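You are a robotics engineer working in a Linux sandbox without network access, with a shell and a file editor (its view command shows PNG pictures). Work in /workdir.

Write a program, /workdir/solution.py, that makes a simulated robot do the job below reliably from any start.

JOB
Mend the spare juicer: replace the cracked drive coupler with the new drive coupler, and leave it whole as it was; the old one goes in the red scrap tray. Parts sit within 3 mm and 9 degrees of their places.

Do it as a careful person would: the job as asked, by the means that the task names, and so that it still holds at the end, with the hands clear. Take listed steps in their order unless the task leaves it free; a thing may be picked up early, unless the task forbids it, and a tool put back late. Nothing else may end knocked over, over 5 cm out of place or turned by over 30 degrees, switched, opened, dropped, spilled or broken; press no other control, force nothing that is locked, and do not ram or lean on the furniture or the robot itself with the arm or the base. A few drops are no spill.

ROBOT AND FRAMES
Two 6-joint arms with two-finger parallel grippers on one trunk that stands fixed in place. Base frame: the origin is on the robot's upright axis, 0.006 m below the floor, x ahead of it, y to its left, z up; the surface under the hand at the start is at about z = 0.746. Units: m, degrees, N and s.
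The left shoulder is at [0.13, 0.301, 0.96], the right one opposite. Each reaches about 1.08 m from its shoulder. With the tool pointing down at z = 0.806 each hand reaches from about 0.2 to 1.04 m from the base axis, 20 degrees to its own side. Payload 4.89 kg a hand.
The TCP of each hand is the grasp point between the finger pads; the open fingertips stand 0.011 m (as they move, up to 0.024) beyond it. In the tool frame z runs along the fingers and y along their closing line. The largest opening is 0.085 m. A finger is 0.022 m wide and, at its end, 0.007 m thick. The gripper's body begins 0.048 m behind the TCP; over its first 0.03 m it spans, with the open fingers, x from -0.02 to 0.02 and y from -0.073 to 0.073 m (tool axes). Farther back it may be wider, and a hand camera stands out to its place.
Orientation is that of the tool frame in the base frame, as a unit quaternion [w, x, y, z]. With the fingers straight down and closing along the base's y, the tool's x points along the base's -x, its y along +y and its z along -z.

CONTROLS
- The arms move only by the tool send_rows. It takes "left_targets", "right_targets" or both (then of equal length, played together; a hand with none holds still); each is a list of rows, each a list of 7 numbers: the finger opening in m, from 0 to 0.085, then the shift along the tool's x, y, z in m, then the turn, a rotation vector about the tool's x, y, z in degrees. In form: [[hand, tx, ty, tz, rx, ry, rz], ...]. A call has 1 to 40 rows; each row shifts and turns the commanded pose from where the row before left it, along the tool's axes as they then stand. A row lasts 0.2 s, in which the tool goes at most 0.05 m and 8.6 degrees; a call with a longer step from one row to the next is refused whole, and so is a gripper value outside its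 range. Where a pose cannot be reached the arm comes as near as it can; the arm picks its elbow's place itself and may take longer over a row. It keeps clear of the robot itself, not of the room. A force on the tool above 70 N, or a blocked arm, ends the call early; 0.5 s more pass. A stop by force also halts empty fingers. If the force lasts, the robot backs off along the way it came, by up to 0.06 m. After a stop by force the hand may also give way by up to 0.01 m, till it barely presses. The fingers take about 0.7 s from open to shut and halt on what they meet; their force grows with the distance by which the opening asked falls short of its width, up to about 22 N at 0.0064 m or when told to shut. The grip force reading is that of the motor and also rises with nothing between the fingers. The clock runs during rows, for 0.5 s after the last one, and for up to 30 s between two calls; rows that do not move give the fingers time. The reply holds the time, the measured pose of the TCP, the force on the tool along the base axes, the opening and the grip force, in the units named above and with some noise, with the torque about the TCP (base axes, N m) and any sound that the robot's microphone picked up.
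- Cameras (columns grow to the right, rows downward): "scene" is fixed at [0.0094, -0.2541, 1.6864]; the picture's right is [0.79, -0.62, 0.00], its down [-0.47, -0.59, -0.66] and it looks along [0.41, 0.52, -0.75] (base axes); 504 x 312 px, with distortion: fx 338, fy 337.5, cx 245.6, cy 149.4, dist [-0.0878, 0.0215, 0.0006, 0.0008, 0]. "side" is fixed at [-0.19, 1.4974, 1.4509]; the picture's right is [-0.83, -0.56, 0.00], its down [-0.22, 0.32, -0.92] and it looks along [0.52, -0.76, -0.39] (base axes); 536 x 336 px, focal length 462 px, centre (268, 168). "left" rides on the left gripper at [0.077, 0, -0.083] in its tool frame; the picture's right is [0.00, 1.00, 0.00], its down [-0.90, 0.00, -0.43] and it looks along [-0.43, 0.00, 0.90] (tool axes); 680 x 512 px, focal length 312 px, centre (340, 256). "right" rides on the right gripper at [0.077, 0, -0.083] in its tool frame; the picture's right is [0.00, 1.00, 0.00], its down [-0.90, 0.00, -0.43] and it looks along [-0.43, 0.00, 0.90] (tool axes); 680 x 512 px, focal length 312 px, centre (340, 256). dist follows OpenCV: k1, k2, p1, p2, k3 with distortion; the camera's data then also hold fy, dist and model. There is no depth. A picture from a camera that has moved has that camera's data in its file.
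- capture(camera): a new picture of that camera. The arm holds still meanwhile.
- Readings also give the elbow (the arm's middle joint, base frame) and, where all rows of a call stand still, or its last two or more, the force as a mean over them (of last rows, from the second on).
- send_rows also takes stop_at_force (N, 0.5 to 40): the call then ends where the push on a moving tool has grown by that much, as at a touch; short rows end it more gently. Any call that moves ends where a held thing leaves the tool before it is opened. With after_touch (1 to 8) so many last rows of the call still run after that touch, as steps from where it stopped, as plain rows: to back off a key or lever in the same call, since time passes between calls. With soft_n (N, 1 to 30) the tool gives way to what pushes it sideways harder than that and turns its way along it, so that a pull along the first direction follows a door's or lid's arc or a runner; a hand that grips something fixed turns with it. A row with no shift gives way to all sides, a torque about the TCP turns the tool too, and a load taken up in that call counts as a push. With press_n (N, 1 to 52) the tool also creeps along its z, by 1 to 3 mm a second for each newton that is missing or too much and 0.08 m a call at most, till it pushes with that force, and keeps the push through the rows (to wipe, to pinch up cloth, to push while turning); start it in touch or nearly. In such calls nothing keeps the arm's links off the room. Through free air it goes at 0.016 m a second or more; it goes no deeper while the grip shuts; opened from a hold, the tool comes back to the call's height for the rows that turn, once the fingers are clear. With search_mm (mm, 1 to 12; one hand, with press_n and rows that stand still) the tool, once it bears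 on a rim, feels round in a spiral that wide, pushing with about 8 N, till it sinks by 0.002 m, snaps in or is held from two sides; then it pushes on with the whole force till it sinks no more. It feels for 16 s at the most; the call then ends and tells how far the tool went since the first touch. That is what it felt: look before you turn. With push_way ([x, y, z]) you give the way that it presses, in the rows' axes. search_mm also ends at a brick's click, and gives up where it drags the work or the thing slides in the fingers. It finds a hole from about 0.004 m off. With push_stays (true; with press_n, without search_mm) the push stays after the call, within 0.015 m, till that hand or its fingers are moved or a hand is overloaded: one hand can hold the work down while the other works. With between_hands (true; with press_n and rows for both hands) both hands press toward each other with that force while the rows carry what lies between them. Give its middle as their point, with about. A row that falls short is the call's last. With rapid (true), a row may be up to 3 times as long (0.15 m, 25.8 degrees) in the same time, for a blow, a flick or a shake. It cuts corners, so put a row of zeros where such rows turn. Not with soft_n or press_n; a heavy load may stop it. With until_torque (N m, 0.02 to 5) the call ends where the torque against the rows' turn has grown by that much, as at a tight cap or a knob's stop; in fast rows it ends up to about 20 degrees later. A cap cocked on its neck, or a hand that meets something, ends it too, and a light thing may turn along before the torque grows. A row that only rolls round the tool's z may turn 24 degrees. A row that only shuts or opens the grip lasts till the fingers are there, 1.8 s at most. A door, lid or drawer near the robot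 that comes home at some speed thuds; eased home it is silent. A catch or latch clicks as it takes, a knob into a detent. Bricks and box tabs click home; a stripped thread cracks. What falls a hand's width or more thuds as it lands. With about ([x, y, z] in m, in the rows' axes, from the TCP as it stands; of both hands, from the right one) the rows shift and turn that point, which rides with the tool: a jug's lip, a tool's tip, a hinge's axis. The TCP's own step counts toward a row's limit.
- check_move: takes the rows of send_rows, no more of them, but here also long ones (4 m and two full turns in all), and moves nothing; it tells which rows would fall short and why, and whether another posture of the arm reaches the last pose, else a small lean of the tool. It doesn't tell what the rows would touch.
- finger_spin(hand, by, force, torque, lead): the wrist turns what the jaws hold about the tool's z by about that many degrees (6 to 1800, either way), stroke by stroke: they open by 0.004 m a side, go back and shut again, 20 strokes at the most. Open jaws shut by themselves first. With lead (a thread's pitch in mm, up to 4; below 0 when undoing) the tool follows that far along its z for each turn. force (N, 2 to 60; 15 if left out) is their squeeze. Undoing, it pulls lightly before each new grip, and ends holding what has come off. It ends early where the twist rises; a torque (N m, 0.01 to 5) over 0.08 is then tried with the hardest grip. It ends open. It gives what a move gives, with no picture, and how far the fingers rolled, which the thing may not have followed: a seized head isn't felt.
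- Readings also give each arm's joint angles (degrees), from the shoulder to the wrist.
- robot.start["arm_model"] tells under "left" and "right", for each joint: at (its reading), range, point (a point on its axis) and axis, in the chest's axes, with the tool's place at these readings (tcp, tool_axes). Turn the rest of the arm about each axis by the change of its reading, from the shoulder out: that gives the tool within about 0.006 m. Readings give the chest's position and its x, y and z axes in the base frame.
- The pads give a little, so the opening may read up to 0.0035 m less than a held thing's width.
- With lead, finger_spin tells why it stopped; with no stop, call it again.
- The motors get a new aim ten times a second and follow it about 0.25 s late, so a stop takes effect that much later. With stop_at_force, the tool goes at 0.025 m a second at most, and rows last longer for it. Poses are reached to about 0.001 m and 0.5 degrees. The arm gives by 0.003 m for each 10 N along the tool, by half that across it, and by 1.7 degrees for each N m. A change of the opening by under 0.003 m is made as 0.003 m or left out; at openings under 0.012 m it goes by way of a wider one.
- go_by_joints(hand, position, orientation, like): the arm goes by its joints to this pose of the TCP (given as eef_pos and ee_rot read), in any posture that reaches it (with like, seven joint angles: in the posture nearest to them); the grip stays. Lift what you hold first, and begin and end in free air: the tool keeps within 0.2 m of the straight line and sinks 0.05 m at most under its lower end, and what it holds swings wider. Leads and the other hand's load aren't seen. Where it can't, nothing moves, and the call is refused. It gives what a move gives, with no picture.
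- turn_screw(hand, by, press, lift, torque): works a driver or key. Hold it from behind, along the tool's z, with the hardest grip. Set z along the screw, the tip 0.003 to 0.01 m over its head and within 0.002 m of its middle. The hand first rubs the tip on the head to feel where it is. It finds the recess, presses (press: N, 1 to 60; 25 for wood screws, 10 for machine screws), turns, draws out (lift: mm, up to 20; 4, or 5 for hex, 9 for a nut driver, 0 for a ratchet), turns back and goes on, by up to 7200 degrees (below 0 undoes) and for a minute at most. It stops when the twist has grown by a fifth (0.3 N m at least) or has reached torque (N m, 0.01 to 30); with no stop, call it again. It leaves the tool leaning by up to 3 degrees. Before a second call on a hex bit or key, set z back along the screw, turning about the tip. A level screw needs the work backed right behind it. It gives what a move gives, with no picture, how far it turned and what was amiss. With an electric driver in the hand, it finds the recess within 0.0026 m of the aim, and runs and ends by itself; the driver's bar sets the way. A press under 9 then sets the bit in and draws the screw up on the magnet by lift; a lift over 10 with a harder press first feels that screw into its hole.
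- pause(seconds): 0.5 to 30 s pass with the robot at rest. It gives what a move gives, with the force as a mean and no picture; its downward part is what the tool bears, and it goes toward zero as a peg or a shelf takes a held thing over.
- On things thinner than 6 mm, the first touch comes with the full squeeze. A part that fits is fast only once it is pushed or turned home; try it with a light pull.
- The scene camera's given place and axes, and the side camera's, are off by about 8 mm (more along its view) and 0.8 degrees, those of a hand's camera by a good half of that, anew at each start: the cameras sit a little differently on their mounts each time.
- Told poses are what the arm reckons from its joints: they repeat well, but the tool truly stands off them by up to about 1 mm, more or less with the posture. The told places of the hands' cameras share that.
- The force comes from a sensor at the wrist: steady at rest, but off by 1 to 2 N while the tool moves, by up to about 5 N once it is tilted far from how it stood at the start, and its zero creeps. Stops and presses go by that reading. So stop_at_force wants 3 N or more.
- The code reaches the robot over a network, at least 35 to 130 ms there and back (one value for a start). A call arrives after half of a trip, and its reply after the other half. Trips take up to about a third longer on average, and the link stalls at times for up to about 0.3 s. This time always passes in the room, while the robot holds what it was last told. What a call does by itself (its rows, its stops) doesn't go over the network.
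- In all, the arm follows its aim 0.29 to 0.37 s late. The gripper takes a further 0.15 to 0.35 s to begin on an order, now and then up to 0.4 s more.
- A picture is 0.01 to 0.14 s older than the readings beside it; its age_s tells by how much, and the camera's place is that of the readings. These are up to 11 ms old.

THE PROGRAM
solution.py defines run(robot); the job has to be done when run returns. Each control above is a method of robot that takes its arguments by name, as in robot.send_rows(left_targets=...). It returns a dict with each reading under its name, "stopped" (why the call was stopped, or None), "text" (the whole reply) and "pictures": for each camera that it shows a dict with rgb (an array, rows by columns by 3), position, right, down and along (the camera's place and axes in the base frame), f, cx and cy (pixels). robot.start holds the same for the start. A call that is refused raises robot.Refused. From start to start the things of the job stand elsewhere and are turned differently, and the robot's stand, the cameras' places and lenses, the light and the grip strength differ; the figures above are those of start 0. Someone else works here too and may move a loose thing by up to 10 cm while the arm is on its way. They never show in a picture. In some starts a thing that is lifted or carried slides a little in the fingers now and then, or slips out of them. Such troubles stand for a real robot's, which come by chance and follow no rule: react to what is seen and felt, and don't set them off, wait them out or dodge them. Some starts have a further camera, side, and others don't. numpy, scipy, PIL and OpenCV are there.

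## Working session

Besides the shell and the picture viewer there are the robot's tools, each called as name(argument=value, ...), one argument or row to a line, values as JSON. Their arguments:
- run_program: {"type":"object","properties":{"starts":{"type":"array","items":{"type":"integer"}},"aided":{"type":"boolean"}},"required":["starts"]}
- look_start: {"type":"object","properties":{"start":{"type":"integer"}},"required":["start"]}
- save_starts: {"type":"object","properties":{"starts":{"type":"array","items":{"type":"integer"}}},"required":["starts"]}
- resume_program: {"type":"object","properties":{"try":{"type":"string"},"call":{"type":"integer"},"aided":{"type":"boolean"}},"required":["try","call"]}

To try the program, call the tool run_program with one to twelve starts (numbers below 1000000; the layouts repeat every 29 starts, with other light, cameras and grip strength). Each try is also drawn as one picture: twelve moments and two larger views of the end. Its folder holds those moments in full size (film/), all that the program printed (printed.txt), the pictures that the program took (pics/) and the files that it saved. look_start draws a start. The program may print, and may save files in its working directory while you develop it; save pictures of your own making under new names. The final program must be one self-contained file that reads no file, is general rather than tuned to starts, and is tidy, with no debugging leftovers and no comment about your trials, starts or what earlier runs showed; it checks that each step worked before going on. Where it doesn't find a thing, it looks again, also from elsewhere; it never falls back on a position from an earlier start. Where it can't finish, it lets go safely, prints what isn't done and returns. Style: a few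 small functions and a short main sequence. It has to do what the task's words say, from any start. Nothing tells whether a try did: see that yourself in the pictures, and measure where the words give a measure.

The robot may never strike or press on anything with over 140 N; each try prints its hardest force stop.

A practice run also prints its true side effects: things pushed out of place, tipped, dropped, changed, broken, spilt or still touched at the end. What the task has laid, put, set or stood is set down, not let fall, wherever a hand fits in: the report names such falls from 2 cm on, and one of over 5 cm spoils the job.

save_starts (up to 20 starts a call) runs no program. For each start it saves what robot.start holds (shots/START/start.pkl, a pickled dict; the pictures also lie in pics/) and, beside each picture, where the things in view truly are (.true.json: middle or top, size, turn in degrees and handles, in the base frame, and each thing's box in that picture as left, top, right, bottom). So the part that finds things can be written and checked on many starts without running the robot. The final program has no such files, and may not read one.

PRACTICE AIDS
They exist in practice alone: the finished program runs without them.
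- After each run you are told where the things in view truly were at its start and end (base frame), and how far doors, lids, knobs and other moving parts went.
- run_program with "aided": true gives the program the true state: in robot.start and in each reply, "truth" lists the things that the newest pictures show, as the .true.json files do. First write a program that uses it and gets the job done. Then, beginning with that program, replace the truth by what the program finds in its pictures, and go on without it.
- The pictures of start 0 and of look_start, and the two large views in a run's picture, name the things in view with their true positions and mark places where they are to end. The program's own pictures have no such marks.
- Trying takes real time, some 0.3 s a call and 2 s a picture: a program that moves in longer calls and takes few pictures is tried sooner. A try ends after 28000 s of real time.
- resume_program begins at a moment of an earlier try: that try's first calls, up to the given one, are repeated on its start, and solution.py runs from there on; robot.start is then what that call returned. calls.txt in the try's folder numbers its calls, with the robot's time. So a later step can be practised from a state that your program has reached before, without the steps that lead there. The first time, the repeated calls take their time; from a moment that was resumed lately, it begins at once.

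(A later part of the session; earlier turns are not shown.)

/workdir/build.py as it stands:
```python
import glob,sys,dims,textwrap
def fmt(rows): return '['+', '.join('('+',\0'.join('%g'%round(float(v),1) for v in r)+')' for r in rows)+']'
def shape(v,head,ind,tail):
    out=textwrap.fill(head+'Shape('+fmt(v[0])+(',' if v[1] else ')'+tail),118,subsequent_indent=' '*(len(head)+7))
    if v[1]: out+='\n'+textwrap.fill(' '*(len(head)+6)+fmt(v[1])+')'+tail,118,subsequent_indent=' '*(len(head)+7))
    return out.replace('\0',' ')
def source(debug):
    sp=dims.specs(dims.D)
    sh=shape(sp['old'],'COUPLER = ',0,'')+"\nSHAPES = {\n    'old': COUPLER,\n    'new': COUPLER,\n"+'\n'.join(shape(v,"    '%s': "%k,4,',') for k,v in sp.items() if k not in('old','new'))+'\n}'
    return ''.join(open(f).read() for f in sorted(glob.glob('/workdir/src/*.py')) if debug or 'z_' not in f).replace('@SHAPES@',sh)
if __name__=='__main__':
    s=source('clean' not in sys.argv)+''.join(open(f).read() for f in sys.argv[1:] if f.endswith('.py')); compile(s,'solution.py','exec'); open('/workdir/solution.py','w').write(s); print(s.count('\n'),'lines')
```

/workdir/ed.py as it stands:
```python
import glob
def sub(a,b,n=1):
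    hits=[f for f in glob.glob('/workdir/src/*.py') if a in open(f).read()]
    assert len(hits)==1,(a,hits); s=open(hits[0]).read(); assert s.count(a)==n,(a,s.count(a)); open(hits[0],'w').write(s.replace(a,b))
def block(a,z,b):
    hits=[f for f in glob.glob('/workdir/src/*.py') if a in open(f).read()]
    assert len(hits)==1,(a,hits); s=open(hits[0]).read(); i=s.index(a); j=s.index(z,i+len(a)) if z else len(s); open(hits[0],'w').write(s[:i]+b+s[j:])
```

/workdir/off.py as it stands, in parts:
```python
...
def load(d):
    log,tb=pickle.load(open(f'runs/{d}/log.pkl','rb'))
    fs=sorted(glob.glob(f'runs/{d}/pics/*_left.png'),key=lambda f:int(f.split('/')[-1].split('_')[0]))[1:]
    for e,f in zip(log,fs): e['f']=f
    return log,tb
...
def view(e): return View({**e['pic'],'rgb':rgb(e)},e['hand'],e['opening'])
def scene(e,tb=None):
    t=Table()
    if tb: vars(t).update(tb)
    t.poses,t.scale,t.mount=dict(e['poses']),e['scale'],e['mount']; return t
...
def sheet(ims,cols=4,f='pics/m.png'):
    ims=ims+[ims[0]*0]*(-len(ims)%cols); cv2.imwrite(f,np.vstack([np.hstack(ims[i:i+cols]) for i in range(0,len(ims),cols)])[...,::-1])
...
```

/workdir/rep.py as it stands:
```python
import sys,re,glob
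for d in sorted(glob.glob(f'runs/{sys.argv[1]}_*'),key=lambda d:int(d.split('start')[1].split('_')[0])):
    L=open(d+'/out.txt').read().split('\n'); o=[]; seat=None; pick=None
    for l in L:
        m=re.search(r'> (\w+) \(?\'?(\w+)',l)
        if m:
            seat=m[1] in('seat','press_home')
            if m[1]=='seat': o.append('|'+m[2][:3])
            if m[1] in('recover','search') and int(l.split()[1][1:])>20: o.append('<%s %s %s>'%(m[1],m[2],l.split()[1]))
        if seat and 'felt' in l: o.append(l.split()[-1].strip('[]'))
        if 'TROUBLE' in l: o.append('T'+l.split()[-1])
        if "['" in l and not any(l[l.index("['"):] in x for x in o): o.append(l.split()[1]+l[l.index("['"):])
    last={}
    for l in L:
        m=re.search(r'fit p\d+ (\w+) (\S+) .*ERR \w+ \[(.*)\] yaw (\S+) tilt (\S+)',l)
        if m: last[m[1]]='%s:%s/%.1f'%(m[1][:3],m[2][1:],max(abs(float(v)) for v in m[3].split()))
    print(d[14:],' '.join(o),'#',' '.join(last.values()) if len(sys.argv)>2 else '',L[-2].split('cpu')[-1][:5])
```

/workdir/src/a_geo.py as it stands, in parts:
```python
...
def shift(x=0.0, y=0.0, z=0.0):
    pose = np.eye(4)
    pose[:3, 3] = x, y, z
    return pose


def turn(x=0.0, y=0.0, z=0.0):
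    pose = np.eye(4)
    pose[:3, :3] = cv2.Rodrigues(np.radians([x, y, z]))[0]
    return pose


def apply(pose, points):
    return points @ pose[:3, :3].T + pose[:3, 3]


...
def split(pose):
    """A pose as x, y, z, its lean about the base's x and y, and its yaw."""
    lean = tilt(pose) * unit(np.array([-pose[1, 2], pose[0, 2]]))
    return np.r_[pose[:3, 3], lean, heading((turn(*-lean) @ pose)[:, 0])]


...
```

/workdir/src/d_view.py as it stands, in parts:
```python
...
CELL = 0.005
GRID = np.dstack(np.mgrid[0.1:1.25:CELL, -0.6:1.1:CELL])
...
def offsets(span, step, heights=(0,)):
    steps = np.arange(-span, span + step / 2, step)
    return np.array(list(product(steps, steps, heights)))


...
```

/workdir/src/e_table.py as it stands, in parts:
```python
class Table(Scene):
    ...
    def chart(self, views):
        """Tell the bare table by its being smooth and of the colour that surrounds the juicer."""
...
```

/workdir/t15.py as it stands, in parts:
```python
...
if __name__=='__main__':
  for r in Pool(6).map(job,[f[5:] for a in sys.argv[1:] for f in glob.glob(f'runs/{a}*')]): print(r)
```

```bash
cd /workdir && python3 -c "
from ed import *
sub('offsets(0.036, 0.002))[:5]','offsets(0.036, 0.002))[:3]')" && sed -i "s/l.split()\[-1\].strip('\[\]')/l.replace(']',' ').replace('[',' ').split()[-1]/; s/and int(l.split()\[1\]\[1:\])>20/and int(l.split()[1][1:])>20 and L.index(l)<len(L)-8/" rep.py && python3 build.py
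```

```text
994 lines
```

run_program(
  starts=[8,17,1,2,3,4,5,6,7,9,11,12],
  aided=true,
)

```text
start 8: the program ran to its end; ended at 436 s after 184 calls; force stops 0; side effects: none; picture: runs/014_start8/film.png
truly, at the start (base frame, m): spare juicer middle [0.397, 0.191, 0.802], turned -93.0 degrees; new drive coupler middle [0.443, 0.318, 0.776], turned -134.0 degrees; juicer bowl middle [0.382, 0.191, 0.867], turned -93.0 degrees; pulp strainer middle [0.397, 0.191, 0.896], turned -93.0 degrees; reamer cone middle [0.397, 0.191, 0.912], turned -93.0 degrees; juicer cover middle [0.397, 0.191, 0.934], turned -93.0 degrees; scrap tray top [0.313, -0.127, 0.748], turned -96.0 degrees; spare juicer leaflet middle [0.742, 0.381, 0.879], turned -85.0 degrees; red scrap tray middle [0.313, -0.127, 0.759], turned -96.0 degrees
truly, at the end (base frame, m): spare juicer middle [0.397, 0.191, 0.802], turned -93.0 degrees; juicer bowl middle [0.381, 0.192, 0.867], turned -92.0 degrees; pulp strainer middle [0.396, 0.191, 0.896], turned -91.0 degrees; reamer cone middle [0.397, 0.191, 0.912], turned -90.0 degrees; juicer cover middle [0.396, 0.191, 0.934], turned -92.0 degrees; cracked drive coupler middle [0.312, -0.129, 0.78], turned -93.0 degrees; scrap tray top [0.313, -0.127, 0.748], turned -96.0 degrees
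The juicer is mended.

start 17: the program ran to its end; ended at 314 s after 133 calls; force stops 0; side effects: none; picture: runs/014_start17/film.png
truly, at the start (base frame, m): spare juicer middle [0.824, 0.077, 0.797], turned -154.0 degrees; new drive coupler middle [0.92, 0.319, 0.772], turned -42.0 degrees; juicer bowl middle [0.817, 0.09, 0.86], turned -154.0 degrees; pulp strainer middle [0.824, 0.077, 0.887], turned -154.0 degrees; reamer cone middle [0.824, 0.077, 0.903], turned -154.0 degrees; juicer cover middle [0.824, 0.077, 0.924], turned -154.0 degrees; scrap tray top [0.489, -0.06, 0.744], turned -134.0 degrees; juice glass middle [0.711, -0.421, 0.794], turned -134.0 degrees; red scrap tray middle [0.489, -0.06, 0.755], turned -134.0 degrees
truly, at the end (base frame, m): spare juicer middle [0.824, 0.077, 0.797], turned -154.0 degrees; new drive coupler middle [0.92, 0.319, 0.772], turned -42.0 degrees; juicer bowl middle [0.974, 0.224, 0.767], turned 161.0 degrees; pulp strainer middle [0.79, -0.12, 0.757], turned -154.0 degrees; reamer cone middle [0.76, 0.24, 0.767], turned -153.0 degrees; juicer cover middle [0.639, 0.061, 0.775], turned -153.0 degrees; cracked drive coupler middle [0.701, 0.18, 0.772], turned -155.0 degrees; scrap tray top [0.489, -0.06, 0.744], turned -134.0 degrees
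cracked coupler: the left arm fell short; trying again
cracked coupler: the left arm fell short; trying again
cracked coupler: the left arm fell short; trying again
cracked coupler: the left arm fell short; trying again
cracked coupler: the left arm fell short; trying again
cracked coupler: the left arm fell short; trying again
cracked coupler: the left arm fell short; trying again
Stopped: the cracked coupler could not be put in its place. cracked coupler not scrapped; new coupler not fitted; bowl not fitted; strainer not fitted; cone not fitted; cover not fitted

start 1: the program ran to its end; ended at 512 s after 215 calls; force stops 0; side effects: none; picture: runs/014_start1/film.png
truly, at the start (base frame, m): spare juicer middle [0.708, 0.138, 0.808], turned -110.0 degrees; new drive coupler middle [0.542, 0.447, 0.782], turned 174.0 degrees; juicer bowl middle [0.694, 0.144, 0.874], turned -110.0 degrees; pulp strainer middle [0.708, 0.138, 0.903], turned -110.0 degrees; reamer cone middle [0.708, 0.138, 0.919], turned -110.0 degrees; juicer cover middle [0.708, 0.138, 0.941], turned -110.0 degrees; scrap tray top [0.602, -0.145, 0.753], turned -84.0 degrees; red scrap tray middle [0.602, -0.145, 0.764], turned -84.0 degrees
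truly, at the end (base frame, m): spare juicer middle [0.706, 0.141, 0.808], turned -108.0 degrees; new drive coupler middle [0.707, 0.141, 0.88], turned 161.0 degrees; juicer bowl middle [0.693, 0.145, 0.874], turned -109.0 degrees; pulp strainer middle [0.706, 0.14, 0.903], turned -109.0 degrees; reamer cone middle [0.706, 0.141, 0.921], turned -109.0 degrees; juicer cover middle [0.706, 0.141, 0.941], turned -109.0 degrees; cracked drive coupler middle [0.602, -0.146, 0.786], turned -111.0 degrees; scrap tray top [0.602, -0.145, 0.753], turned -84.0 degrees
new coupler: it did not go home; trying again
The juicer is mended.

start 2: the program ran to its end; ended at 455 s after 201 calls; force stops 0; side effects: none; picture: runs/014_start2/film.png
truly, at the start (base frame, m): spare juicer middle [0.592, 0.161, 0.796], turned -91.0 degrees; new drive coupler middle [0.471, 0.312, 0.769], turned -87.0 degrees; juicer bowl middle [0.577, 0.161, 0.864], turned -91.0 degrees; pulp strainer middle [0.592, 0.161, 0.894], turned -91.0 degrees; reamer cone middle [0.592, 0.161, 0.911], turned -91.0 degrees; juicer cover middle [0.592, 0.161, 0.935], turned -91.0 degrees; scrap tray top [0.462, -0.178, 0.738], turned -81.0 degrees; spare juicer leaflet middle [0.665, 0.577, 0.863], turned -93.0 degrees; red scrap tray middle [0.462, -0.178, 0.749], turned -81.0 degrees
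truly, at the end (base frame, m): spare juicer middle [0.592, 0.161, 0.796], turned -91.0 degrees; new drive coupler middle [0.592, 0.16, 0.869], turned -90.0 degrees; juicer bowl middle [0.577, 0.162, 0.864], turned -90.0 degrees; pulp strainer middle [0.594, 0.161, 0.894], turned -90.0 degrees; reamer cone middle [0.592, 0.16, 0.911], turned -91.0 degrees; juicer cover middle [0.593, 0.161, 0.935], turned -90.0 degrees; cracked drive coupler middle [0.463, -0.18, 0.773], turned -90.0 degrees; scrap tray top [0.462, -0.178, 0.738], turned -81.0 degrees
The juicer is mended.

start 3: the program ran to its end; ended at 1136 s after 650 calls; force stops 0; side effects: none; picture: runs/014_start3/film.png
truly, at the start (base frame, m): spare juicer middle [0.85, 0.193, 0.8], turned -4.0 degrees; new drive coupler middle [0.798, 0.35, 0.773], turned -123.0 degrees; juicer bowl middle [0.849, 0.178, 0.867], turned -4.0 degrees; pulp strainer middle [0.85, 0.193, 0.897], turned -4.0 degrees; reamer cone middle [0.85, 0.193, 0.913], turned -4.0 degrees; juicer cover middle [0.85, 0.193, 0.936], turned -4.0 degrees; scrap tray top [0.73, -0.191, 0.744], turned -84.0 degrees; red scrap tray middle [0.73, -0.191, 0.754], turned -84.0 degrees
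truly, at the end (base frame, m): spare juicer middle [0.85, 0.191, 0.8], turned -5.0 degrees; new drive coupler middle [0.849, 0.191, 0.873], turned -94.0 degrees; juicer bowl middle [0.671, 0.616, 0.768], turned 2.0 degrees; pulp strainer middle [0.7, 0.06, 0.758], turned -5.0 degrees; reamer cone middle [0.671, 0.242, 0.768], turned -5.0 degrees; juicer cover middle [0.82, 0.51, 0.777], turned -4.0 degrees; cracked drive coupler middle [0.727, -0.193, 0.777], turned 3.0 degrees; scrap tray top [0.73, -0.191, 0.744], turned -84.0 degrees
bowl: it did not go in; trying again
bowl: it did not go in; trying again
bowl: it did not go in; trying again
bowl: it did not go in; trying again
bowl: it did not go in; trying again
bowl: it did not go in; trying again
bowl: it did not go in; trying again
Stopped: the bowl could not be put in its place. bowl not fitted; strainer not fitted; cone not fitted; cover not fitted

start 4: the program ran to its end; ended at 465 s after 190 calls; force stops 0; side effects: none; picture: runs/014_start4/film.png
truly, at the start (base frame, m): spare juicer middle [0.818, 0.155, 0.798], turned -77.0 degrees; new drive coupler middle [0.628, 0.332, 0.771], turned -22.0 degrees; juicer bowl middle [0.803, 0.152, 0.868], turned -77.0 degrees; pulp strainer middle [0.818, 0.155, 0.899], turned -77.0 degrees; reamer cone middle [0.818, 0.155, 0.916], turned -77.0 degrees; juicer cover middle [0.818, 0.155, 0.94], turned -77.0 degrees; scrap tray top [0.734, -0.146, 0.74], turned -79.0 degrees; red scrap tray middle [0.734, -0.146, 0.751], turned -79.0 degrees
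truly, at the end (base frame, m): spare juicer middle [0.818, 0.155, 0.798], turned -77.0 degrees; new drive coupler middle [0.819, 0.155, 0.873], turned 12.0 degrees; juicer bowl middle [0.804, 0.152, 0.868], turned -79.0 degrees; pulp strainer middle [0.82, 0.156, 0.899], turned -81.0 degrees; reamer cone middle [0.818, 0.155, 0.916], turned -78.0 degrees; juicer cover middle [0.82, 0.155, 0.94], turned -80.0 degrees; cracked drive coupler middle [0.736, -0.147, 0.775], turned -79.0 degrees; scrap tray top [0.735, -0.146, 0.74], turned -79.0 degrees
The juicer is mended.

start 5: the program ran to its end; ended at 226 s after 86 calls; force stops 0; side effects: none; picture: runs/014_start5/film.png
truly, at the start (base frame, m): spare juicer middle [0.717, 0.182, 0.796], turned -83.0 degrees; new drive coupler middle [0.494, 0.221, 0.769], turned 87.0 degrees; juicer bowl middle [0.701, 0.18, 0.866], turned -83.0 degrees; pulp strainer middle [0.717, 0.182, 0.897], turned -83.0 degrees; reamer cone middle [0.717, 0.182, 0.914], turned -83.0 degrees; juicer cover middle [0.717, 0.182, 0.938], turned -83.0 degrees; scrap tray top [0.454, -0.182, 0.738], turned -97.0 degrees; red scrap tray middle [0.454, -0.182, 0.749], turned -97.0 degrees
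truly, at the end (base frame, m): spare juicer middle [0.717, 0.181, 0.796], turned -83.0 degrees; new drive coupler middle [0.494, 0.221, 0.769], turned 87.0 degrees; juicer bowl middle [0.702, 0.179, 0.866], turned -83.0 degrees; pulp strainer middle [0.719, 0.179, 0.897], turned -81.0 degrees; reamer cone middle [0.507, 0.133, 0.764], turned -68.0 degrees; juicer cover middle [0.701, 0.42, 0.773], turned -81.0 degrees; cracked drive coupler middle [0.717, 0.181, 0.872], turned -83.0 degrees; scrap tray top [0.454, -0.182, 0.738], turned -97.0 degrees
cone: it did not come down on a free spot; trying again
cone: it did not come down on a free spot; trying again
cone: it did not come down on a free spot; trying again
cone: it did not come down on a free spot; trying again
cone: it did not come down on a free spot; trying again
cone: it did not come down on a free spot; trying again
cone: it did not come down on a free spot; trying again
Stopped: the cone could not be put in its place. cone not taken off; strainer not taken off; bowl not taken off; cracked coupler not scrapped; new coupler not fitted; bowl not fitted; strainer not fitted; cone not fitted; cover not fitted

start 6: the program ran to its end; ended at 453 s after 195 calls; force stops 0; side effects: none; picture: runs/014_start6/film.png
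truly, at the start (base frame, m): spare juicer middle [0.552, 0.209, 0.804], turned -103.0 degrees; new drive coupler middle [0.372, 0.336, 0.779], turned 116.0 degrees; juicer bowl middle [0.538, 0.213, 0.867], turned -103.0 degrees; pulp strainer middle [0.552, 0.209, 0.895], turned -103.0 degrees; reamer cone middle [0.552, 0.209, 0.91], turned -103.0 degrees; juicer cover middle [0.552, 0.209, 0.932], turned -103.0 degrees; scrap tray top [0.367, -0.169, 0.752], turned -85.0 degrees; spare juicer leaflet middle [0.609, 0.565, 0.876], turned -97.0 degrees; red scrap tray middle [0.367, -0.169, 0.763], turned -85.0 degrees; juice glass middle [0.785, -0.237, 0.794], turned -85.0 degrees; juice glass middle [0.861, -0.185, 0.794], turned -85.0 degrees
truly, at the end (base frame, m): spare juicer middle [0.552, 0.209, 0.804], turned -103.0 degrees; new drive coupler middle [0.552, 0.209, 0.872], turned 75.0 degrees; juicer bowl middle [0.54, 0.213, 0.867], turned -104.0 degrees; pulp strainer middle [0.553, 0.21, 0.895], turned -103.0 degrees; reamer cone middle [0.552, 0.209, 0.91], turned -105.0 degrees; juicer cover middle [0.553, 0.21, 0.932], turned -104.0 degrees; cracked drive coupler middle [0.368, -0.171, 0.783], turned -104.0 degrees; scrap tray top [0.367, -0.169, 0.752], turned -85.0 degrees
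The juicer is mended.

start 7: the program ran to its end; ended at 504 s after 231 calls; force stops 0; side effects: none; picture: runs/014_start7/film.png
truly, at the start (base frame, m): spare juicer middle [0.823, 0.129, 0.806], turned 152.0 degrees; new drive coupler middle [0.962, 0.345, 0.779], turned 124.0 degrees; juicer bowl middle [0.83, 0.143, 0.875], turned 152.0 degrees; pulp strainer middle [0.823, 0.129, 0.905], turned 152.0 degrees; reamer cone middle [0.823, 0.129, 0.922], turned 152.0 degrees; juicer cover middle [0.823, 0.129, 0.945], turned 152.0 degrees; scrap tray top [0.492, -0.134, 0.749], turned -129.0 degrees; red scrap tray middle [0.492, -0.134, 0.759], turned -129.0 degrees
truly, at the end (base frame, m): spare juicer middle [0.823, 0.129, 0.806], turned 152.0 degrees; new drive coupler middle [0.823, 0.129, 0.881], turned 151.0 degrees; juicer bowl middle [0.83, 0.143, 0.875], turned 151.0 degrees; pulp strainer middle [0.823, 0.13, 0.905], turned 152.0 degrees; reamer cone middle [0.823, 0.129, 0.924], turned 150.0 degrees; juicer cover middle [0.823, 0.13, 0.945], turned 152.0 degrees; cracked drive coupler middle [0.492, -0.136, 0.783], turned 150.0 degrees; scrap tray top [0.492, -0.134, 0.749], turned -129.0 degrees; spare juicer leaflet middle [1.177, 0.09, 0.872], turned -146.0 degrees
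The juicer is mended.

start 9: the program ran to its end; ended at 441 s after 193 calls; force stops 0; side effects: none; picture: runs/014_start9/film.png
truly, at the start (base frame, m): spare juicer middle [0.843, 0.236, 0.792], turned -85.0 degrees; new drive coupler middle [0.713, 0.271, 0.766], turned 14.0 degrees; juicer bowl middle [0.829, 0.235, 0.855], turned -85.0 degrees; pulp strainer middle [0.843, 0.236, 0.883], turned -85.0 degrees; reamer cone middle [0.843, 0.236, 0.898], turned -85.0 degrees; juicer cover middle [0.843, 0.236, 0.92], turned -85.0 degrees; scrap tray top [0.729, -0.238, 0.739], turned -90.0 degrees; red scrap tray middle [0.729, -0.238, 0.749], turned -90.0 degrees
truly, at the end (base frame, m): spare juicer middle [0.843, 0.236, 0.792], turned -85.0 degrees; new drive coupler middle [0.843, 0.236, 0.86], turned 5.0 degrees; juicer bowl middle [0.828, 0.235, 0.855], turned -84.0 degrees; pulp strainer middle [0.842, 0.236, 0.883], turned 5.0 degrees; reamer cone middle [0.844, 0.236, 0.899], turned -85.0 degrees; juicer cover middle [0.841, 0.236, 0.92], turned -85.0 degrees; cracked drive coupler middle [0.728, -0.243, 0.77], turned -87.0 degrees; scrap tray top [0.729, -0.238, 0.739], turned -90.0 degrees; spare juicer leaflet middle [1.087, 0.407, 0.86], turned -72.0 degrees
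The juicer is mended.

start 11: the program ran to its end; ended at 282 s after 105 calls; force stops 2, the hardest at 84 N; side effects: none; picture: runs/014_start11/film.png
truly, at the start (base frame, m): spare juicer middle [0.813, 0.132, 0.796], turned -105.0 degrees; new drive coupler middle [0.922, 0.249, 0.769], turned -50.0 degrees; juicer bowl middle [0.798, 0.136, 0.864], turned -105.0 degrees; pulp strainer middle [0.813, 0.132, 0.894], turned -105.0 degrees; reamer cone middle [0.813, 0.132, 0.911], turned -105.0 degrees; juicer cover middle [0.813, 0.132, 0.935], turned -105.0 degrees; scrap tray top [0.604, -0.125, 0.738], turned -120.0 degrees; red scrap tray middle [0.604, -0.125, 0.749], turned -120.0 degrees
truly, at the end (base frame, m): spare juicer middle [0.813, 0.132, 0.796], turned -105.0 degrees; new drive coupler middle [0.922, 0.249, 0.769], turned -50.0 degrees; juicer bowl middle [0.995, 0.496, 0.763], turned -18.0 degrees; pulp strainer middle [0.789, -0.12, 0.752], turned -105.0 degrees; reamer cone middle [0.67, 0.03, 0.763], turned -105.0 degrees; juicer cover middle [0.855, 0.346, 0.773], turned -105.0 degrees; cracked drive coupler middle [0.813, 0.132, 0.869], turned -105.0 degrees; scrap tray top [0.604, -0.125, 0.738], turned -120.0 degrees
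cracked coupler: stopped in row 40 (right hand): the force on the tool passed its limit at 80 N (the readings are from after the stop) (hand on the other arm); the commanded pose is now the measured one; trying again
cracked coupler: the fingers met something; trying again
Stopped: stopped in row 8 (left hand): the force on the tool passed its limit at 84 N (the readings are from after the stop) (hand on the other arm); the commanded pose is now the measured one. cracked coupler not scrapped; new coupler not fitted; bowl not fitted; strainer not fitted; cone not fitted; cover not fitted

start 12: the program ran to its end; ended at 880 s after 493 calls; force stops 1, the hardest at 70 N; side effects: none; picture: runs/014_start12/film.png
truly, at the start (base frame, m): spare juicer middle [0.61, 0.227, 0.804], turned -49.0 degrees; new drive coupler middle [0.512, 0.436, 0.778], turned -27.0 degrees; juicer bowl middle [0.599, 0.217, 0.87], turned -49.0 degrees; pulp strainer middle [0.61, 0.227, 0.899], turned -49.0 degrees; reamer cone middle [0.61, 0.227, 0.915], turned -49.0 degrees; juicer cover middle [0.61, 0.227, 0.937], turned -49.0 degrees; scrap tray top [0.545, -0.229, 0.75], turned -87.0 degrees; red scrap tray middle [0.545, -0.229, 0.76], turned -87.0 degrees; spare juicer leaflet middle [0.953, 0.378, 0.87], turned -93.0 degrees
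truly, at the end (base frame, m): spare juicer middle [0.616, 0.228, 0.804], turned -47.0 degrees; new drive coupler middle [0.617, 0.227, 0.887], turned -47.0 degrees; juicer bowl middle [0.539, 0.591, 0.774], turned -49.0 degrees; pulp strainer middle [0.669, 0.449, 0.763], turned -48.0 degrees; reamer cone middle [0.76, 0.12, 0.774], turned -49.0 degrees; juicer cover middle [0.61, 0.0, 0.782], turned -48.0 degrees; cracked drive coupler middle [0.544, -0.232, 0.782], turned -49.0 degrees; scrap tray top [0.545, -0.229, 0.75], turned -87.0 degrees
cracked coupler: stopped in row 7 (right hand): the force on the tool passed its limit at 70 N (the readings are from after the stop); the commanded pose is now the measured one; trying again
new coupler: it did not go home; trying again
new coupler: it did not go in; trying again
new coupler: it did not go home; trying again
new coupler: it did not go in; trying again
new coupler: it did not go home; trying again
new coupler: it did not go in; trying again
new coupler: it did not go home; trying again
Stopped: the new coupler could not be put in its place. new coupler not fitted; bowl not fitted; strainer not fitted; cone not fitted; cover not fitted
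```

```bash
cd /workdir; python3 rep.py 014 v
```

```text
1 |new 23. <recover None c117> |new 22.9 0.4 |bow 5.4 |str 4.7 |con 7.3 |cov 5.7 # new:.76/2.0 cov:.58/2.2 con:.51/1.1 str:.82/0.5 bow:.78/0.5 old:.64/1.0 bas:.69/1.7  45.6
2 |new 4.9 -0.6 |bow 11.9 12.8 12.4 12.6 4.9 |str 5. |con 5.1 |cov 5.8 # new:.75/1.3 cov:.64/0.5 con:.44/0.8 str:.81/0.8 bow:.76/0.7 old:.64/0.9 bas:.62/1.0  47.3
3 |new 5.3 -1.0 |bow 11.7 11.6 12.2 11.7 12. 12. 12.1 12.3 11.6 12.1 12.3 11.2 11.7 <recover None c197> |bow 12.1 12. 11.8 12. 11.3 11.6 11.5 12.3 12. 11.9 12.7 12.1 12.3 <recover None c270> |bow 12.6 11.7 11.7 12. 11.6 11.7 11.5 12.4 11.7 12.1 11.6 12.5 11.6 <recover None c345> |bow 12.6 11.8 11.6 12.1 12.3 12.1 12.4 12.1 11.9 11.7 11.7 11.8 11.7 <recover None c418> |bow 11.6 12.2 12. 11.9 11.8 11.9 11.9 11.6 12.1 12. 12.3 11.6 12. <recover None c493> |bow 12.3 12.1 12. 12. 11.5 11.8 11.7 11.7 11.9 11.9 11.4 12.3 11.9 <recover None c568> |bow 12.3 11.9 11.9 11.7 12. 12.3 11.7 12. 12.4 11.6 11.5 11.7 11.9 <recover None c643> # new:.76/1.3 cov:.65/1.0 con:.71/1.9 str:.80/0.5 bow:.75/0.6 old:.74/1.4 bas:.60/1.1  79.0
4 |new 7.2 -1.4 |bow 6. |str 5.1 |con 4.8 |cov 5.4 # new:.75/0.8 cov:.49/2.4 con:.47/0.9 str:.79/0.8 bow:.73/0.4 old:.66/0.5 bas:.61/1.2  40.8
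5 <recover cone c42> <recover cone c48> <recover cone c54> <recover cone c60> <recover cone c66> <recover cone c72> <recover cone c78> <recover cone c81> c85['heard: thud'] # new:.73/1.0 cov:.70/0.3 con:.13/46.6  48.7
6 <search new c100> |new 21.3 -1.4 |bow 11.7 12.5 5.3 |str 5. |con 5.1 |cov 5.7 # new:.75/1.0 cov:.61/2.5 con:.45/0.9 str:.82/0.3 bow:.77/0.4 old:.56/1.9 bas:.64/0.7  47.3
7 |new 24.2 1.1 |bow 5.2 |str 4.8 |con 25. 24.5 24.9 25.3 26.4 26.6 26.9 25.9 26.8 26.2 27. 7. |cov 6.2 # new:.76/0.6 cov:.57/0.6 con:.49/1.8 str:.81/0.3 bow:.78/0.6 old:.68/0.5 bas:.64/0.9  43.3
8 |new 4.5 -0.9 |bow 5.4 |str 5. |con 6.2 |cov 6. # new:.78/0.6 cov:.57/2.8 con:.53/1.1 str:.79/0.3 bow:.75/0.7 old:.70/0.5 bas:.64/1.1  47.9
9 |new 18.7 0.2 |bow 5.4 |str 5.3 |con 6.4 |cov 6.2 # new:.71/1.8 cov:.48/1.7 con:.56/2.1 str:.75/1.4 bow:.75/1.6 old:.67/3.9 bas:.62/1.7  44.0
11 c77['stops so far: 1, the hardest at 80 N'] <recover None c77> <recover None c94> c99['stops so far: 2, the hardest at 84 N'] <recover None c99> # new:.72/1.0 cov:.64/0.6 con:.54/0.6 str:.71/1.2 bow:.73/0.7 old:.73/0.5  37.3
12 c84['stops so far: 1, the hardest at 70 N'] <recover old c84> |new 23.9 <recover None c122> |new 27.1 27.6 24.7 24.7 24.3 27.5 27.2 27.1 26.7 27. 24.4 27. 26.8 <recover None c223> |new 23.9 <recover None c244> |new 27.2 27.8 25.3 27.8 27.8 27.9 27.9 28. 25. 27.5 25.3 24.9 27. <recover None c344> |new 23.8 <recover None c365> |new 27.4 28. 27.6 27.5 25.4 27.8 27.8 28. 25.1 27.6 27.7 25.1 27.3 <recover None c464> |new 23.5 <recover None c485> # new:.52/0.8 cov:.60/0.7 con:.71/1.0 str:.78/0.1 bow:.72/0.3 old:.59/2.7 bas:.62/1.0  60.0
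17 <recover old c89> <recover old c94> <recover old c99> <recover old c104> <recover old c109> <recover old c114> <recover old c119> <recover old c122> # new:.76/1.1 cov:.63/1.2 con:.68/0.6 str:.81/1.1 bow:.78/0.7 old:.74/0.6  37.5
```

```bash
cd /workdir && cat > seg.sh <<'E'
# seg.sh run from to [filter]
awk -v a=$2 -v b=$3 '{c=substr($2,2)+0} c>=a&&c<=b' runs/$1/out.txt | sed -E "s/stopped in row ([0-9]+) \((left|right) hand\): the force on the tool changed.*/TOUCH r\1/; s/\['stops so far.*//; s/base\+[a-z+]*/stack/; s/ +/ /g; s/\[ /[/g; s/^ ?[0-9]+ c/c/" | grep -E "${4:-.}" | cut -c1-150
E
chmod +x seg.sh; echo == 12; ./seg.sh 014_start12 71 86; ./seg.sh 014_start12 99 122 'fit|hold|TOUCH'; echo == 7;  grep -A13 '> seat new' runs/014_start7/out.txt | sed -E 's/ +/ /g' | cut -c1-110
```

```text
== 12
c71 l 7 [506.2 650.1 846.8 -1.1 -0.7 -138.5] F [-0.3 0. -1.2] o 30.0 0.1 
c71 > confirm ('bowl',)
c72 l 6 [549.6 599.8 846.9 -0.1 -0. -139. ] F [-0.5 0.2 0.4] o 85.1 0.1 
c73 fit p23 bowl 0.72 [550.4 600.9 746.1 -0. 0. -138.6] ERR bowl [0.2 0. -0. ] yaw 0.4 tilt 0.0/0
c73 fit p23 bowl 0.72 [550.5 601. 745.9 0.1 -0.2 -138.7] ERR bowl [0.3 0.1 -0.2] yaw 0.3 tilt 0.2/0
c73 > locate ('old',)
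c74 l 16 [610.9 227.5 949. -0. 0. -138.5] F [-0.6 -0.1 -0.3] o 85.1 0.0 
c75 fit p24 stack 0.67 [609.9 226.8 746.3 -0. 0. -139.6] ERR base [-0.1 -0.2 1. ] yaw -0.6 tilt 0.0/0
c75 > pick ('old',)
c75 > steady ('old',)
c76 l 29 [611.2 227.8 994.1 -0.1 0.1 40.5] F [-0.3 -0.5 -1. ] o 36.9 0.0 
c77 r 40 [559.6 167.6 922.7 44.1 -37.8 -130.5] F [-0.8 -0.1 -2.7] o 53.2 0.0 
c78 r 7 [598. 212.8 881.9 44.3 -37.3 -130. ] F [-1.3 0.1 -2.2] o 53.2 0.0 
c79 r 9 [598.2 212.8 870.5 44.1 -37.7 -130.5] F [-0.1 0.3 -0.9] o 53.2 0.3 TOUCH r6
c79 felt right [0.4 0.3 12.8]
c80 r 6 [598.1 212.6 870.4 44.6 -38. -130.5] F [-1.1 -0.5 9.3] o 53.2 0.3 
c81 l 4 [609.9 226.7 933.2 -0.1 -0. 40.5] F [0.3 -0.3 0. ] o 36.5 0.1 
c82 l 12 [610.2 226.6 894.3 -0.1 -0.1 40.6] F [1.9 -0.7 2.7] o 36.9 0.3 
c82 felt left [0.3 -0.2 1.1]
c83 l 1 [610. 226.4 893.3 0.2 0.1 40.6] F [-0.3 -0.3 0.5] o 15.6 39.8 
c84 l 8 [610.9 226.8 940.7 0.3 -0. 40.6] F [0.7 -0.2 0.4] o 15.6 39.7 stopped in row 7 (right hand): the force on the tool passed its limit at 70 N (t
c84 > recover old
c85 l 8 [610.6 226.9 929.2 0.4 -0.1 40.6] F [-0.2 -0.4 0.5] o 15.6 39.7 
c86 l 8 [610.5 226.6 989. 0.4 -0.1 40.6] F [-0.2 -1. -0.9] o 15.6 39.8 
c102 fit p29 old 0.61 [543.5 -232.2 749.5 -0. 0. -139.4] ERR old [-0.5 -0.2 0.1] yaw -0.4 tilt 0.0/0
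c102 fit p29 old 0.59 [543.8 -231.8 746.7 -0.8 1.1 -139. ] ERR old [0.4 0.6 -2.7] yaw 0.0 tilt 1.3/0
c104 fit p30 base 0.61 [612.6 232.4 746.3 -0. 0. -139.3] ERR base [-0.4 -0.6 1. ] yaw -0.3 tilt 0.0/0
c106 fit p31 new 0.65 [512. 435.6 747.8 0.8 -0.5 -119.5] ERR new [-0.3 -0.9 2.4] yaw -2.5 tilt 0.9/0
c106 fit p31 new 0.65 [511.9 435.5 747.6 0.3 -0. -119.4] ERR new [-0.1 -0.7 2.2] yaw -2.4 tilt 0.3/0
c111 fit p32 new 0.56 [511.9 435.6 787.7 0.4 -0.5 -120.3] ERR new [-0.4 -0.6 1.3] yaw -1.3 tilt 0.7/0
c111 hold [-0.1 -0.2 -50.7 0.2 -0.4 -0.8]
c113 fit p33 new 0.50 [612.4 231.6 866.8 -0.4 -0.3 -139.5] ERR new [-0.8 -0.2 0.4] yaw -1.5 tilt 0.5/0
c113 hold [-0.4 -0.1 -55.5 0.4 -0.6 -1. ]
c115 l 11 [612.6 231.4 915.9 0.8 -0.5 -138.4] F [0.1 -0.6 1.8] o 15.2 39.8 TOUCH r6
c116 fit p34 new 0.51 [613.3 232.5 860.1 0.3 -0.3 -139.3] ERR new [0.1 -0.7 -0.2] yaw -1.3 tilt 0.4/0
c116 hold [-0.3 -0.1 -55.8 0.2 -0.5 -0.9]
c121 l 25 [614.9 231.7 944.1 -0.3 -0.6 -138.4] F [0.5 -1.9 2.2] o 0.0 30.7 TOUCH r18
== 7
282 c109 > seat new
286 c110 l 14 [823.9 130.5 930.1 -1. 0.8 59.5] F [-0.5 -0.1 0.3] o 16.5 69.3 
286 c111 fit p32 new 0.52 [823. 129.9 877.8 0. -0.4 61. ] ERR new [-1.2 -0.1 -1. ] yaw 1.0 tilt 0.4/1
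286 c111 hold [ 0.1 0.3 -52.3 -0.5 -1.4 1.5]
288 c112 l 3 [823. 131.2 927.1 -0.7 1.2 60. ] F [-0.1 0.5 -0.5] o 16.5 69.0 
290 c113 l 11 [824.1 130.5 916.7 -0.7 1.2 60. ] F [-0.7 0.4 1.2] o 16.5 69.7 stopped in row 7 (left hand): the
290 c113 felt left [ 0.5 0.1 24.2]
290 c114 fit p33 new 0.54 [822.5 129.9 863.4 0.1 0.2 62.5] ERR new [-1.4 -0.2 -1.4] yaw 1.5 tilt 0.2/1
290 c114 hold [ -0.2 0.4 -53.3 -0.5 -1.2 2.5]
291 c115 l 1 [824.1 130.6 916.7 -0.7 1.2 60. ] F [-0.6 -0.1 0. ] o 36.5 0.0 
293 c116 l 7 [824.4 131.9 966.7 -0.7 1.2 60. ] F [-0.7 0.1 -1. ] o 36.8 0.0 
295 c117 l 1 [824.3 131.9 966.6 -0.7 1.2 60. ] F [-0.9 0.2 -0.9] o 0.0 55.6 
296 c118 l 3 [821.9 129.1 962.5 -0.2 -0.1 60. ] F [-0.8 0.3 -0.7] o 0.0 56.0 
302 c119 l 24 [823.1 127.9 939.7 -0.2 -0.6 60.1] F [-3. 0. 37.3] o 0.0 59.2 
```

```bash
cd /workdir && echo == 5; ./seg.sh 014_start5 33 48 'fit|hold|TOUCH| 1 \['; echo == 11; ./seg.sh 014_start11 73 99 ' [lr] '; echo == 17; ./seg.sh 014_start17 84 94; echo == 3; ./seg.sh 014_start3 96 130 'fit|hold'; grep -A9 '> seat bowl' runs/014_start{2,6}/out.txt | grep -E 'fit' | cut -c1-150
```

```text
== 5
c34 fit p12 stack 0.66 [716.7 181.9 733.9 -0. 0. -173.5] ERR base [-0.3 -0.1 0.6] yaw -0.5 tilt 0.0/0
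c37 l 1 [717.1 182.2 910.5 -0. 0.3 -173.5] F [0. 0. 0.1] o 55.2 76.2 
c39 fit p13 cone 0.50 [715.6 182.4 934.5 0.8 1.5 -173.5] ERR cone [0.4 0. -0.7] yaw -0.5 tilt 1.7/1
c39 hold [0.9 -0.3 -26.1 -0.9 -1. -0. ]
c41 fit p14 cone 0.45 [550.2 90. 803.9 0. 0.2 -173.5] ERR cone [0.3 0. -0.3] yaw -0.5 tilt 0.2/1
c41 hold [0.8 -0.3 -25.7 -0.9 -0.9 -0. ]
c47 fit p15 cone 0.11 [638.5 0.6 793.3 0.2 0.6 -173.5] ERR cone [-11.2 -0.5 26.1] yaw 2.5 tilt 0.6/0
c47 hold [0.8 -0.3 -25.7 -0.9 -0.9 -0. ]
c48 l 23 [640.3 0.4 796.3 -0.7 -1.3 -173.5] F [0.3 -0.1 -0.4] o 40.8 75.3 TOUCH r11
== 11
c74 l 19 [811.8 131.3 944.3 0.2 -0.1 165.3] F [0.6 -0.4 -0.8] o 85.1 0.1 
c76 l 16 [811.5 132. 987.4 -0.2 -0.1 -105.7] F [0.2 -0.6 -0.9] o 36.0 0.0 
c77 r 43 [758.8 106.8 1023.2 -7.7 -47.9 167.5] F [1.8 -1.6 -0.5] o 56.3 0.3 stopped in row 40 (right hand): the force on the tool passed its limit at 
c78 l 8 [813.1 154.2 989.2 -4.5 -1. -110. ] F [0.3 0. -0.2] o 36.0 0.1 
c79 l 7 [813. 154. 1049.7 -4.5 -1. -110. ] F [0.1 -0.6 -0.5] o 36.0 0.1 
c80 r 10 [692.7 117.5 1093.6 -9. -48.1 168. ] F [1.3 -0.9 0.1] o 55.6 0.1 
c81 r 38 [362.4 -619.6 1200.2 -0.1 -0.2 146.3] F [0.4 -0.5 0.1] o 55.6 0.0 
c82 r 3 [359.4 -621.1 1199.9 -0.1 0.4 146.3] F [0.3 -0.6 0. ] o 55.6 0.1 
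c83 l 17 [812.2 131.6 944.7 0.2 -0.3 164.6] F [0.3 -1. -0.3] o 85.1 0.0 
c85 l 17 [812.1 131.4 987.7 0. 0.2 -104.8] F [0.4 -1. -1.1] o 36.0 0.2 
c87 r 43 [741.4 144.6 928.2 -7.6 -49.4 171.3] F [1. -1.4 -0.5] o 55.6 0.1 
c88 r 3 [742.8 142.8 924.4 -7.6 -49.4 171.3] F [1. -1.3 0.1] o 55.6 0.1 
c89 r 7 [796.2 133.5 877.4 -7.5 -49.9 171.3] F [1.3 -0.6 -0.3] o 55.6 0.1 
c90 r 9 [796. 133.7 865. -7.7 -49.9 171.3] F [1.1 -1.1 0.5] o 55.6 0.1 TOUCH r6
c91 r 6 [796. 133.7 864.9 -7.7 -49.9 171.3] F [1. -1.7 10.1] o 55.6 1.0 
c92 l 4 [813.7 131.1 929.2 0.1 0.6 -104.7] F [4.1 -1.8 4.5] o 36.0 0.1 
c93 l 3 [813. 131.5 928.1 -0.2 0. -104.5] F [5.6 -1.1 6.7] o 36.0 0.0 
c94 l 13 [813.1 131.6 920.6 -0.1 0.1 -104.5] F [3.4 -0.4 -1.1] o 36.0 0.1 TOUCH r5
c95 l 8 [812.6 131.7 920.4 0.1 -0.1 -104.5] F [4.3 -0.6 0.9] o 36.0 0.0 
c96 l 7 [810.5 131.4 980.9 0. -0.4 -104.5] F [0.4 -0.7 -0.5] o 36.0 0.0 
c97 r 10 [724.6 145.3 931. -8.1 -51.9 171. ] F [1.2 -1.4 -0.1] o 55.6 0.1 
c98 r 3 [727.2 144.1 934.3 -7.9 -50.1 171.2] F [0.7 -1. -0.4] o 55.6 0.2 
c99 r 43 [733.1 82.6 1025.2 -5.9 -45.2 174.3] F [2. 3.9 0.4] o 56.0 2.6 stopped in row 8 (left hand): the force on the tool passed its limit at 84 N (
== 17
c84 l 8 [823.7 77.1 927.2 0.2 -0.1 25.8] F [0.4 -0.7 -0.4] o 14.7 78.8 
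c85 fit p25 old 0.60 [823.8 77.2 873.8 0.1 -0.5 116.5] ERR old [-0.4 -0.8 0.2] yaw 0.5 tilt 0.5/0
c85 hold [-0. -0.1 -53.4 -0.3 -0.3 90.7]
c86 r 10 [780.3 -8.4 919.8 52.1 -26.4 -116.9] F [2.5 -1.3 -0.8] o 51.2 0.2 
c87 r 35 [361.4 -620.4 1200.9 0.1 0.1 146.4] F [1.3 -0.2 1.2] o 51.2 0.0 
c87 > scrap old
c88 l 24 [664.3 -74.9 1058.4 9.3 11.3 92.4] F [0.3 -0.2 0.3] o 14.7 78.7 
c89 l 10 [656.6 -78.6 1062.4 9.7 11.4 94.6] F [0.6 0. 0.1] o 14.7 79.4 
c89 > recover old
c90 l 8 [656.7 -78.8 1062.5 9.6 11.5 94.8] F [0.6 0.1 0.2] o 14.7 78.5 
c91 l 8 [655.6 -77.5 1066.3 9.6 11.3 94.8] F [0.5 0.4 0.1] o 14.7 78.7 
c92 r 5 [360.6 -620.3 1199.7 0.1 0.1 146.4] F [0.3 -0.4 0.9] o 51.2 0.0 
c92 > scrap old
c93 l 10 [652.7 -78. 1071. 9.5 11.3 95.3] F [0.5 0.3 -0.1] o 14.7 77.9 
c94 l 9 [645.4 -82. 1073.5 10. 11.3 98.1] F [0.5 0.4 0. ] o 14.7 78.9 
c94 > recover old
== 3
c96 fit p27 old 0.61 [730.9 -192.7 817.7 -6.2 -8. -87.3] ERR old [-0.7 -0.1 -0.4] yaw 0.7 tilt 10.1/10
c96 hold [0.4 -0. -52. -0.4 -0.4 -178.6]
c101 fit p28 old 0.71 [726. -193.7 743.7 -0. 0. -87.5] ERR old [-1. -0.7 0.1] yaw -0.5 tilt 0.0/0
c101 fit p28 old 0.74 [725.7 -193.4 742.2 -0.4 0.3 -86.8] ERR old [-1.1 -0.1 -1.4] yaw 0.2 tilt 0.5/0
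c103 fit p29 base 0.60 [848.9 192.3 740.5 -0. 0. -87.7] ERR base [-1.1 -0.7 0.6] yaw 6.3 tilt 0.0/0
c105 fit p30 new 0.77 [797.7 349.5 740.3 0.3 -0. -124.7] ERR new [-0.3 -0.6 0.7] yaw -1.7 tilt 0.3/0
c105 fit p30 new 0.77 [797.7 349.5 740.1 0.2 0.1 -124.7] ERR new [-0.3 -0.6 0.6] yaw -1.7 tilt 0.2/0
c110 fit p31 new 0.63 [797.1 349.5 779.6 -0.3 0.1 -125.9] ERR new [-0.8 -0.3 -0.9] yaw 0.1 tilt 0.3/0
c110 hold [0.5 -0.2 -53. 0.3 -0.7 -0.8]
c112 fit p32 new 0.60 [849.2 192.5 869.4 -0.1 -0.4 -87.4] ERR new [-0. -0.5 -1.2] yaw -0.4 tilt 0.4/0
c112 hold [0.5 -0.2 -53.2 0.3 -0.6 -0.8]
c115 fit p33 new 0.58 [849.3 192.4 839.4 0.5 0.3 -87.6] ERR new [-0.5 -0.9 -0.2] yaw 0.4 tilt 0.6/1
c115 hold [0.7 -0.2 -52.2 0. -0.1 -0.4]
c125 fit p34 new 0.76 [849.7 192. 839.4 -0. 0. -88.1] ERR new [-0.3 -1. 0.8] yaw -0.1 tilt 0.0/0
c125 fit p34 new 0.76 [849.7 191.9 839.7 0.4 0.1 -88.3] ERR new [-0.3 -1.3 1.2] yaw -0.3 tilt 0.5/0
c127 fit p35 bowl 0.70 [671.2 631. 739.9 -0. 0. -93.6] ERR bowl [0.2 -0.2 0.5] yaw 0.4 tilt 0.0/0
c127 fit p35 bowl 0.70 [671.3 631. 739.8 -0.1 -0.2 -93.7] ERR bowl [0.3 -0.2 0.4] yaw 0.3 tilt 0.2/0
runs/014_start2/out.txt-330 c130    fit p37 bowl 0.63 [593.4 161.7 908.9  -0.2   0.1 179.7] ERR bowl [0.9 0.8 0. ] yaw -0.3 tilt 0.2/0
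runs/014_start2/out.txt-338 c134    fit p38 bowl 0.62 [592.4 160.8 849.6  -0.3  -0.  179.3] ERR bowl [ 0.9  0.1 -0.2] yaw 0.3 tilt 0.3/0
runs/014_start6/out.txt-334 c132    fit p39 bowl 0.68 [551.8 208.7 908.4  -0.1  -0.1 166.6] ERR bowl [-0.3 -0.9  0.3] yaw -0.4 tilt 0.2/0
runs/014_start6/out.txt-341 c136    fit p40 bowl 0.66 [553.1 209.8 854.   -0.2  -0.4 166.6] ERR bowl [-0.1 -0.8  0.7] yaw -0.4 tilt 0.4/0
```

```bash
cd /workdir && cat > t16.py <<'E'
from off import *
import sys
ims=[]
for d in sorted([f[5:] for a in sys.argv[1:] for f in glob.glob(f'runs/{a}*')],key=lambda d:int(d.split('start')[1])):
    log,tb=load(d); sc=scene(log[7]); vs=[view(e) for e in log[:7]]; sc.chart(vs); any(map(sc.find_tray,vs[:4]))
    m=np.uint8(np.dstack([sc.tall*255,sc.bare*160,sc.top*160])); T={}
    for e in log[:8]: T.update(e['truth'])
    c=lambda p:tuple(int(v) for v in ((np.array(p[:2])-GRID[0,0])/CELL)[::-1])
    for k,t in T.items():
        if 'leaflet' in k or 'glass' in k or 'red' in k:
            P=shift(*t['centre'])@turn(z=t['yaw']); q=apply(P,np.array([[1,1,0],[1,-1,0],[-1,-1,0],[-1,1,0]])*t['size']/2); cv2.polylines(m,[np.int32([c(p) for p in q])],True,(255,255,0))
    if sc.tray is not None: cv2.circle(m,c(sc.tray),2,(255,255,255),-1)
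    m=np.ascontiguousarray(m[::-1,::-1]); cv2.putText(m,d[9:],(2,225),0,.6,(255,255,255)); ims.append(cv2.resize(m,None,fx=.8,fy=.8,interpolation=cv2.INTER_AREA))
sheet(ims,6)
E
python3 t16.py 014; grep -E '^ *(88|89|91)[ .:]' runs/014_start17/calls.txt | cut -c1-400; head -3 runs/014_start17/calls.txt | cut -c1-300; grep -h 'fit p[0-9]* base ' runs/01[34]*/out.txt | sed 's/.*ERR//' | cut -c1-40 | head -30 | paste - - -; grep 'fit p[0-9]* base' runs/014_start3/out.txt | sed 's/.*ERR//' | head -7
```

```text
88 236.1 s send_rows
89 237.1 s send_rows
91 240.5 s send_rows
1 4.6 s send_rows
2 7.2 s send_rows
3 7.5 s capture
 base [-0.3 -0.   0.6] yaw 0.8 tilt 0.0/	 base [ 0.1 -0.7  1.1] yaw 0.9 tilt 0.0/	 base [-1.9  0.2 -0.6] yaw -1.2 tilt 0.0
 base [ 0.3 -0.2  1. ] yaw 1.1 tilt 0.0/	 base [ 0.7 -0.4  1.7] yaw -0.6 tilt 0.0	 base [-0.4 -0.6  1. ] yaw -0.3 tilt 0.0
 base [ 0.1 -0.3  1. ] yaw 0.8 tilt 0.0/	 base [-0.4 -0.8  1. ] yaw 0.8 tilt 0.0/	 base [-0.5 -0.5  1. ] yaw -0.9 tilt 0.0
 base [ 0. -0.  1.] yaw 0.6 tilt 0.0/0	 base [-1.1 -0.7  0.6] yaw 6.3 tilt 0.0/	 base [-0.  -0.2  1.2] yaw -1.2 tilt 0.0
 base [0.2 0.6 0.7] yaw -0.5 tilt 0.0/0	 base [-0.7  0.8  0.9] yaw -0.5 tilt 0.0	 base [-0.2 -0.5  1.1] yaw 1.0 tilt 0.0/
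 base [1.7 0.5 0.3] yaw -0.2 tilt 0.0/0		
 base [-0.4 -0.3  0.6] yaw 11.7 tilt 0.0/0
 base [-0.7 -0.5  0.6] yaw 11.2 tilt 0.0/0
 base [-0.7 -0.4  0.6] yaw 10.8 tilt 0.0/0
 base [-0.6 -0.5  0.6] yaw 10.4 tilt 0.0/0
 base [-0.6  0.3  0.6] yaw 10.4 tilt 0.0/0
 base [-0.6 -0.8  0.6] yaw 6.1 tilt 0.0/0
 base [-1.1 -0.7  0.6] yaw 6.3 tilt 0.0/0
```

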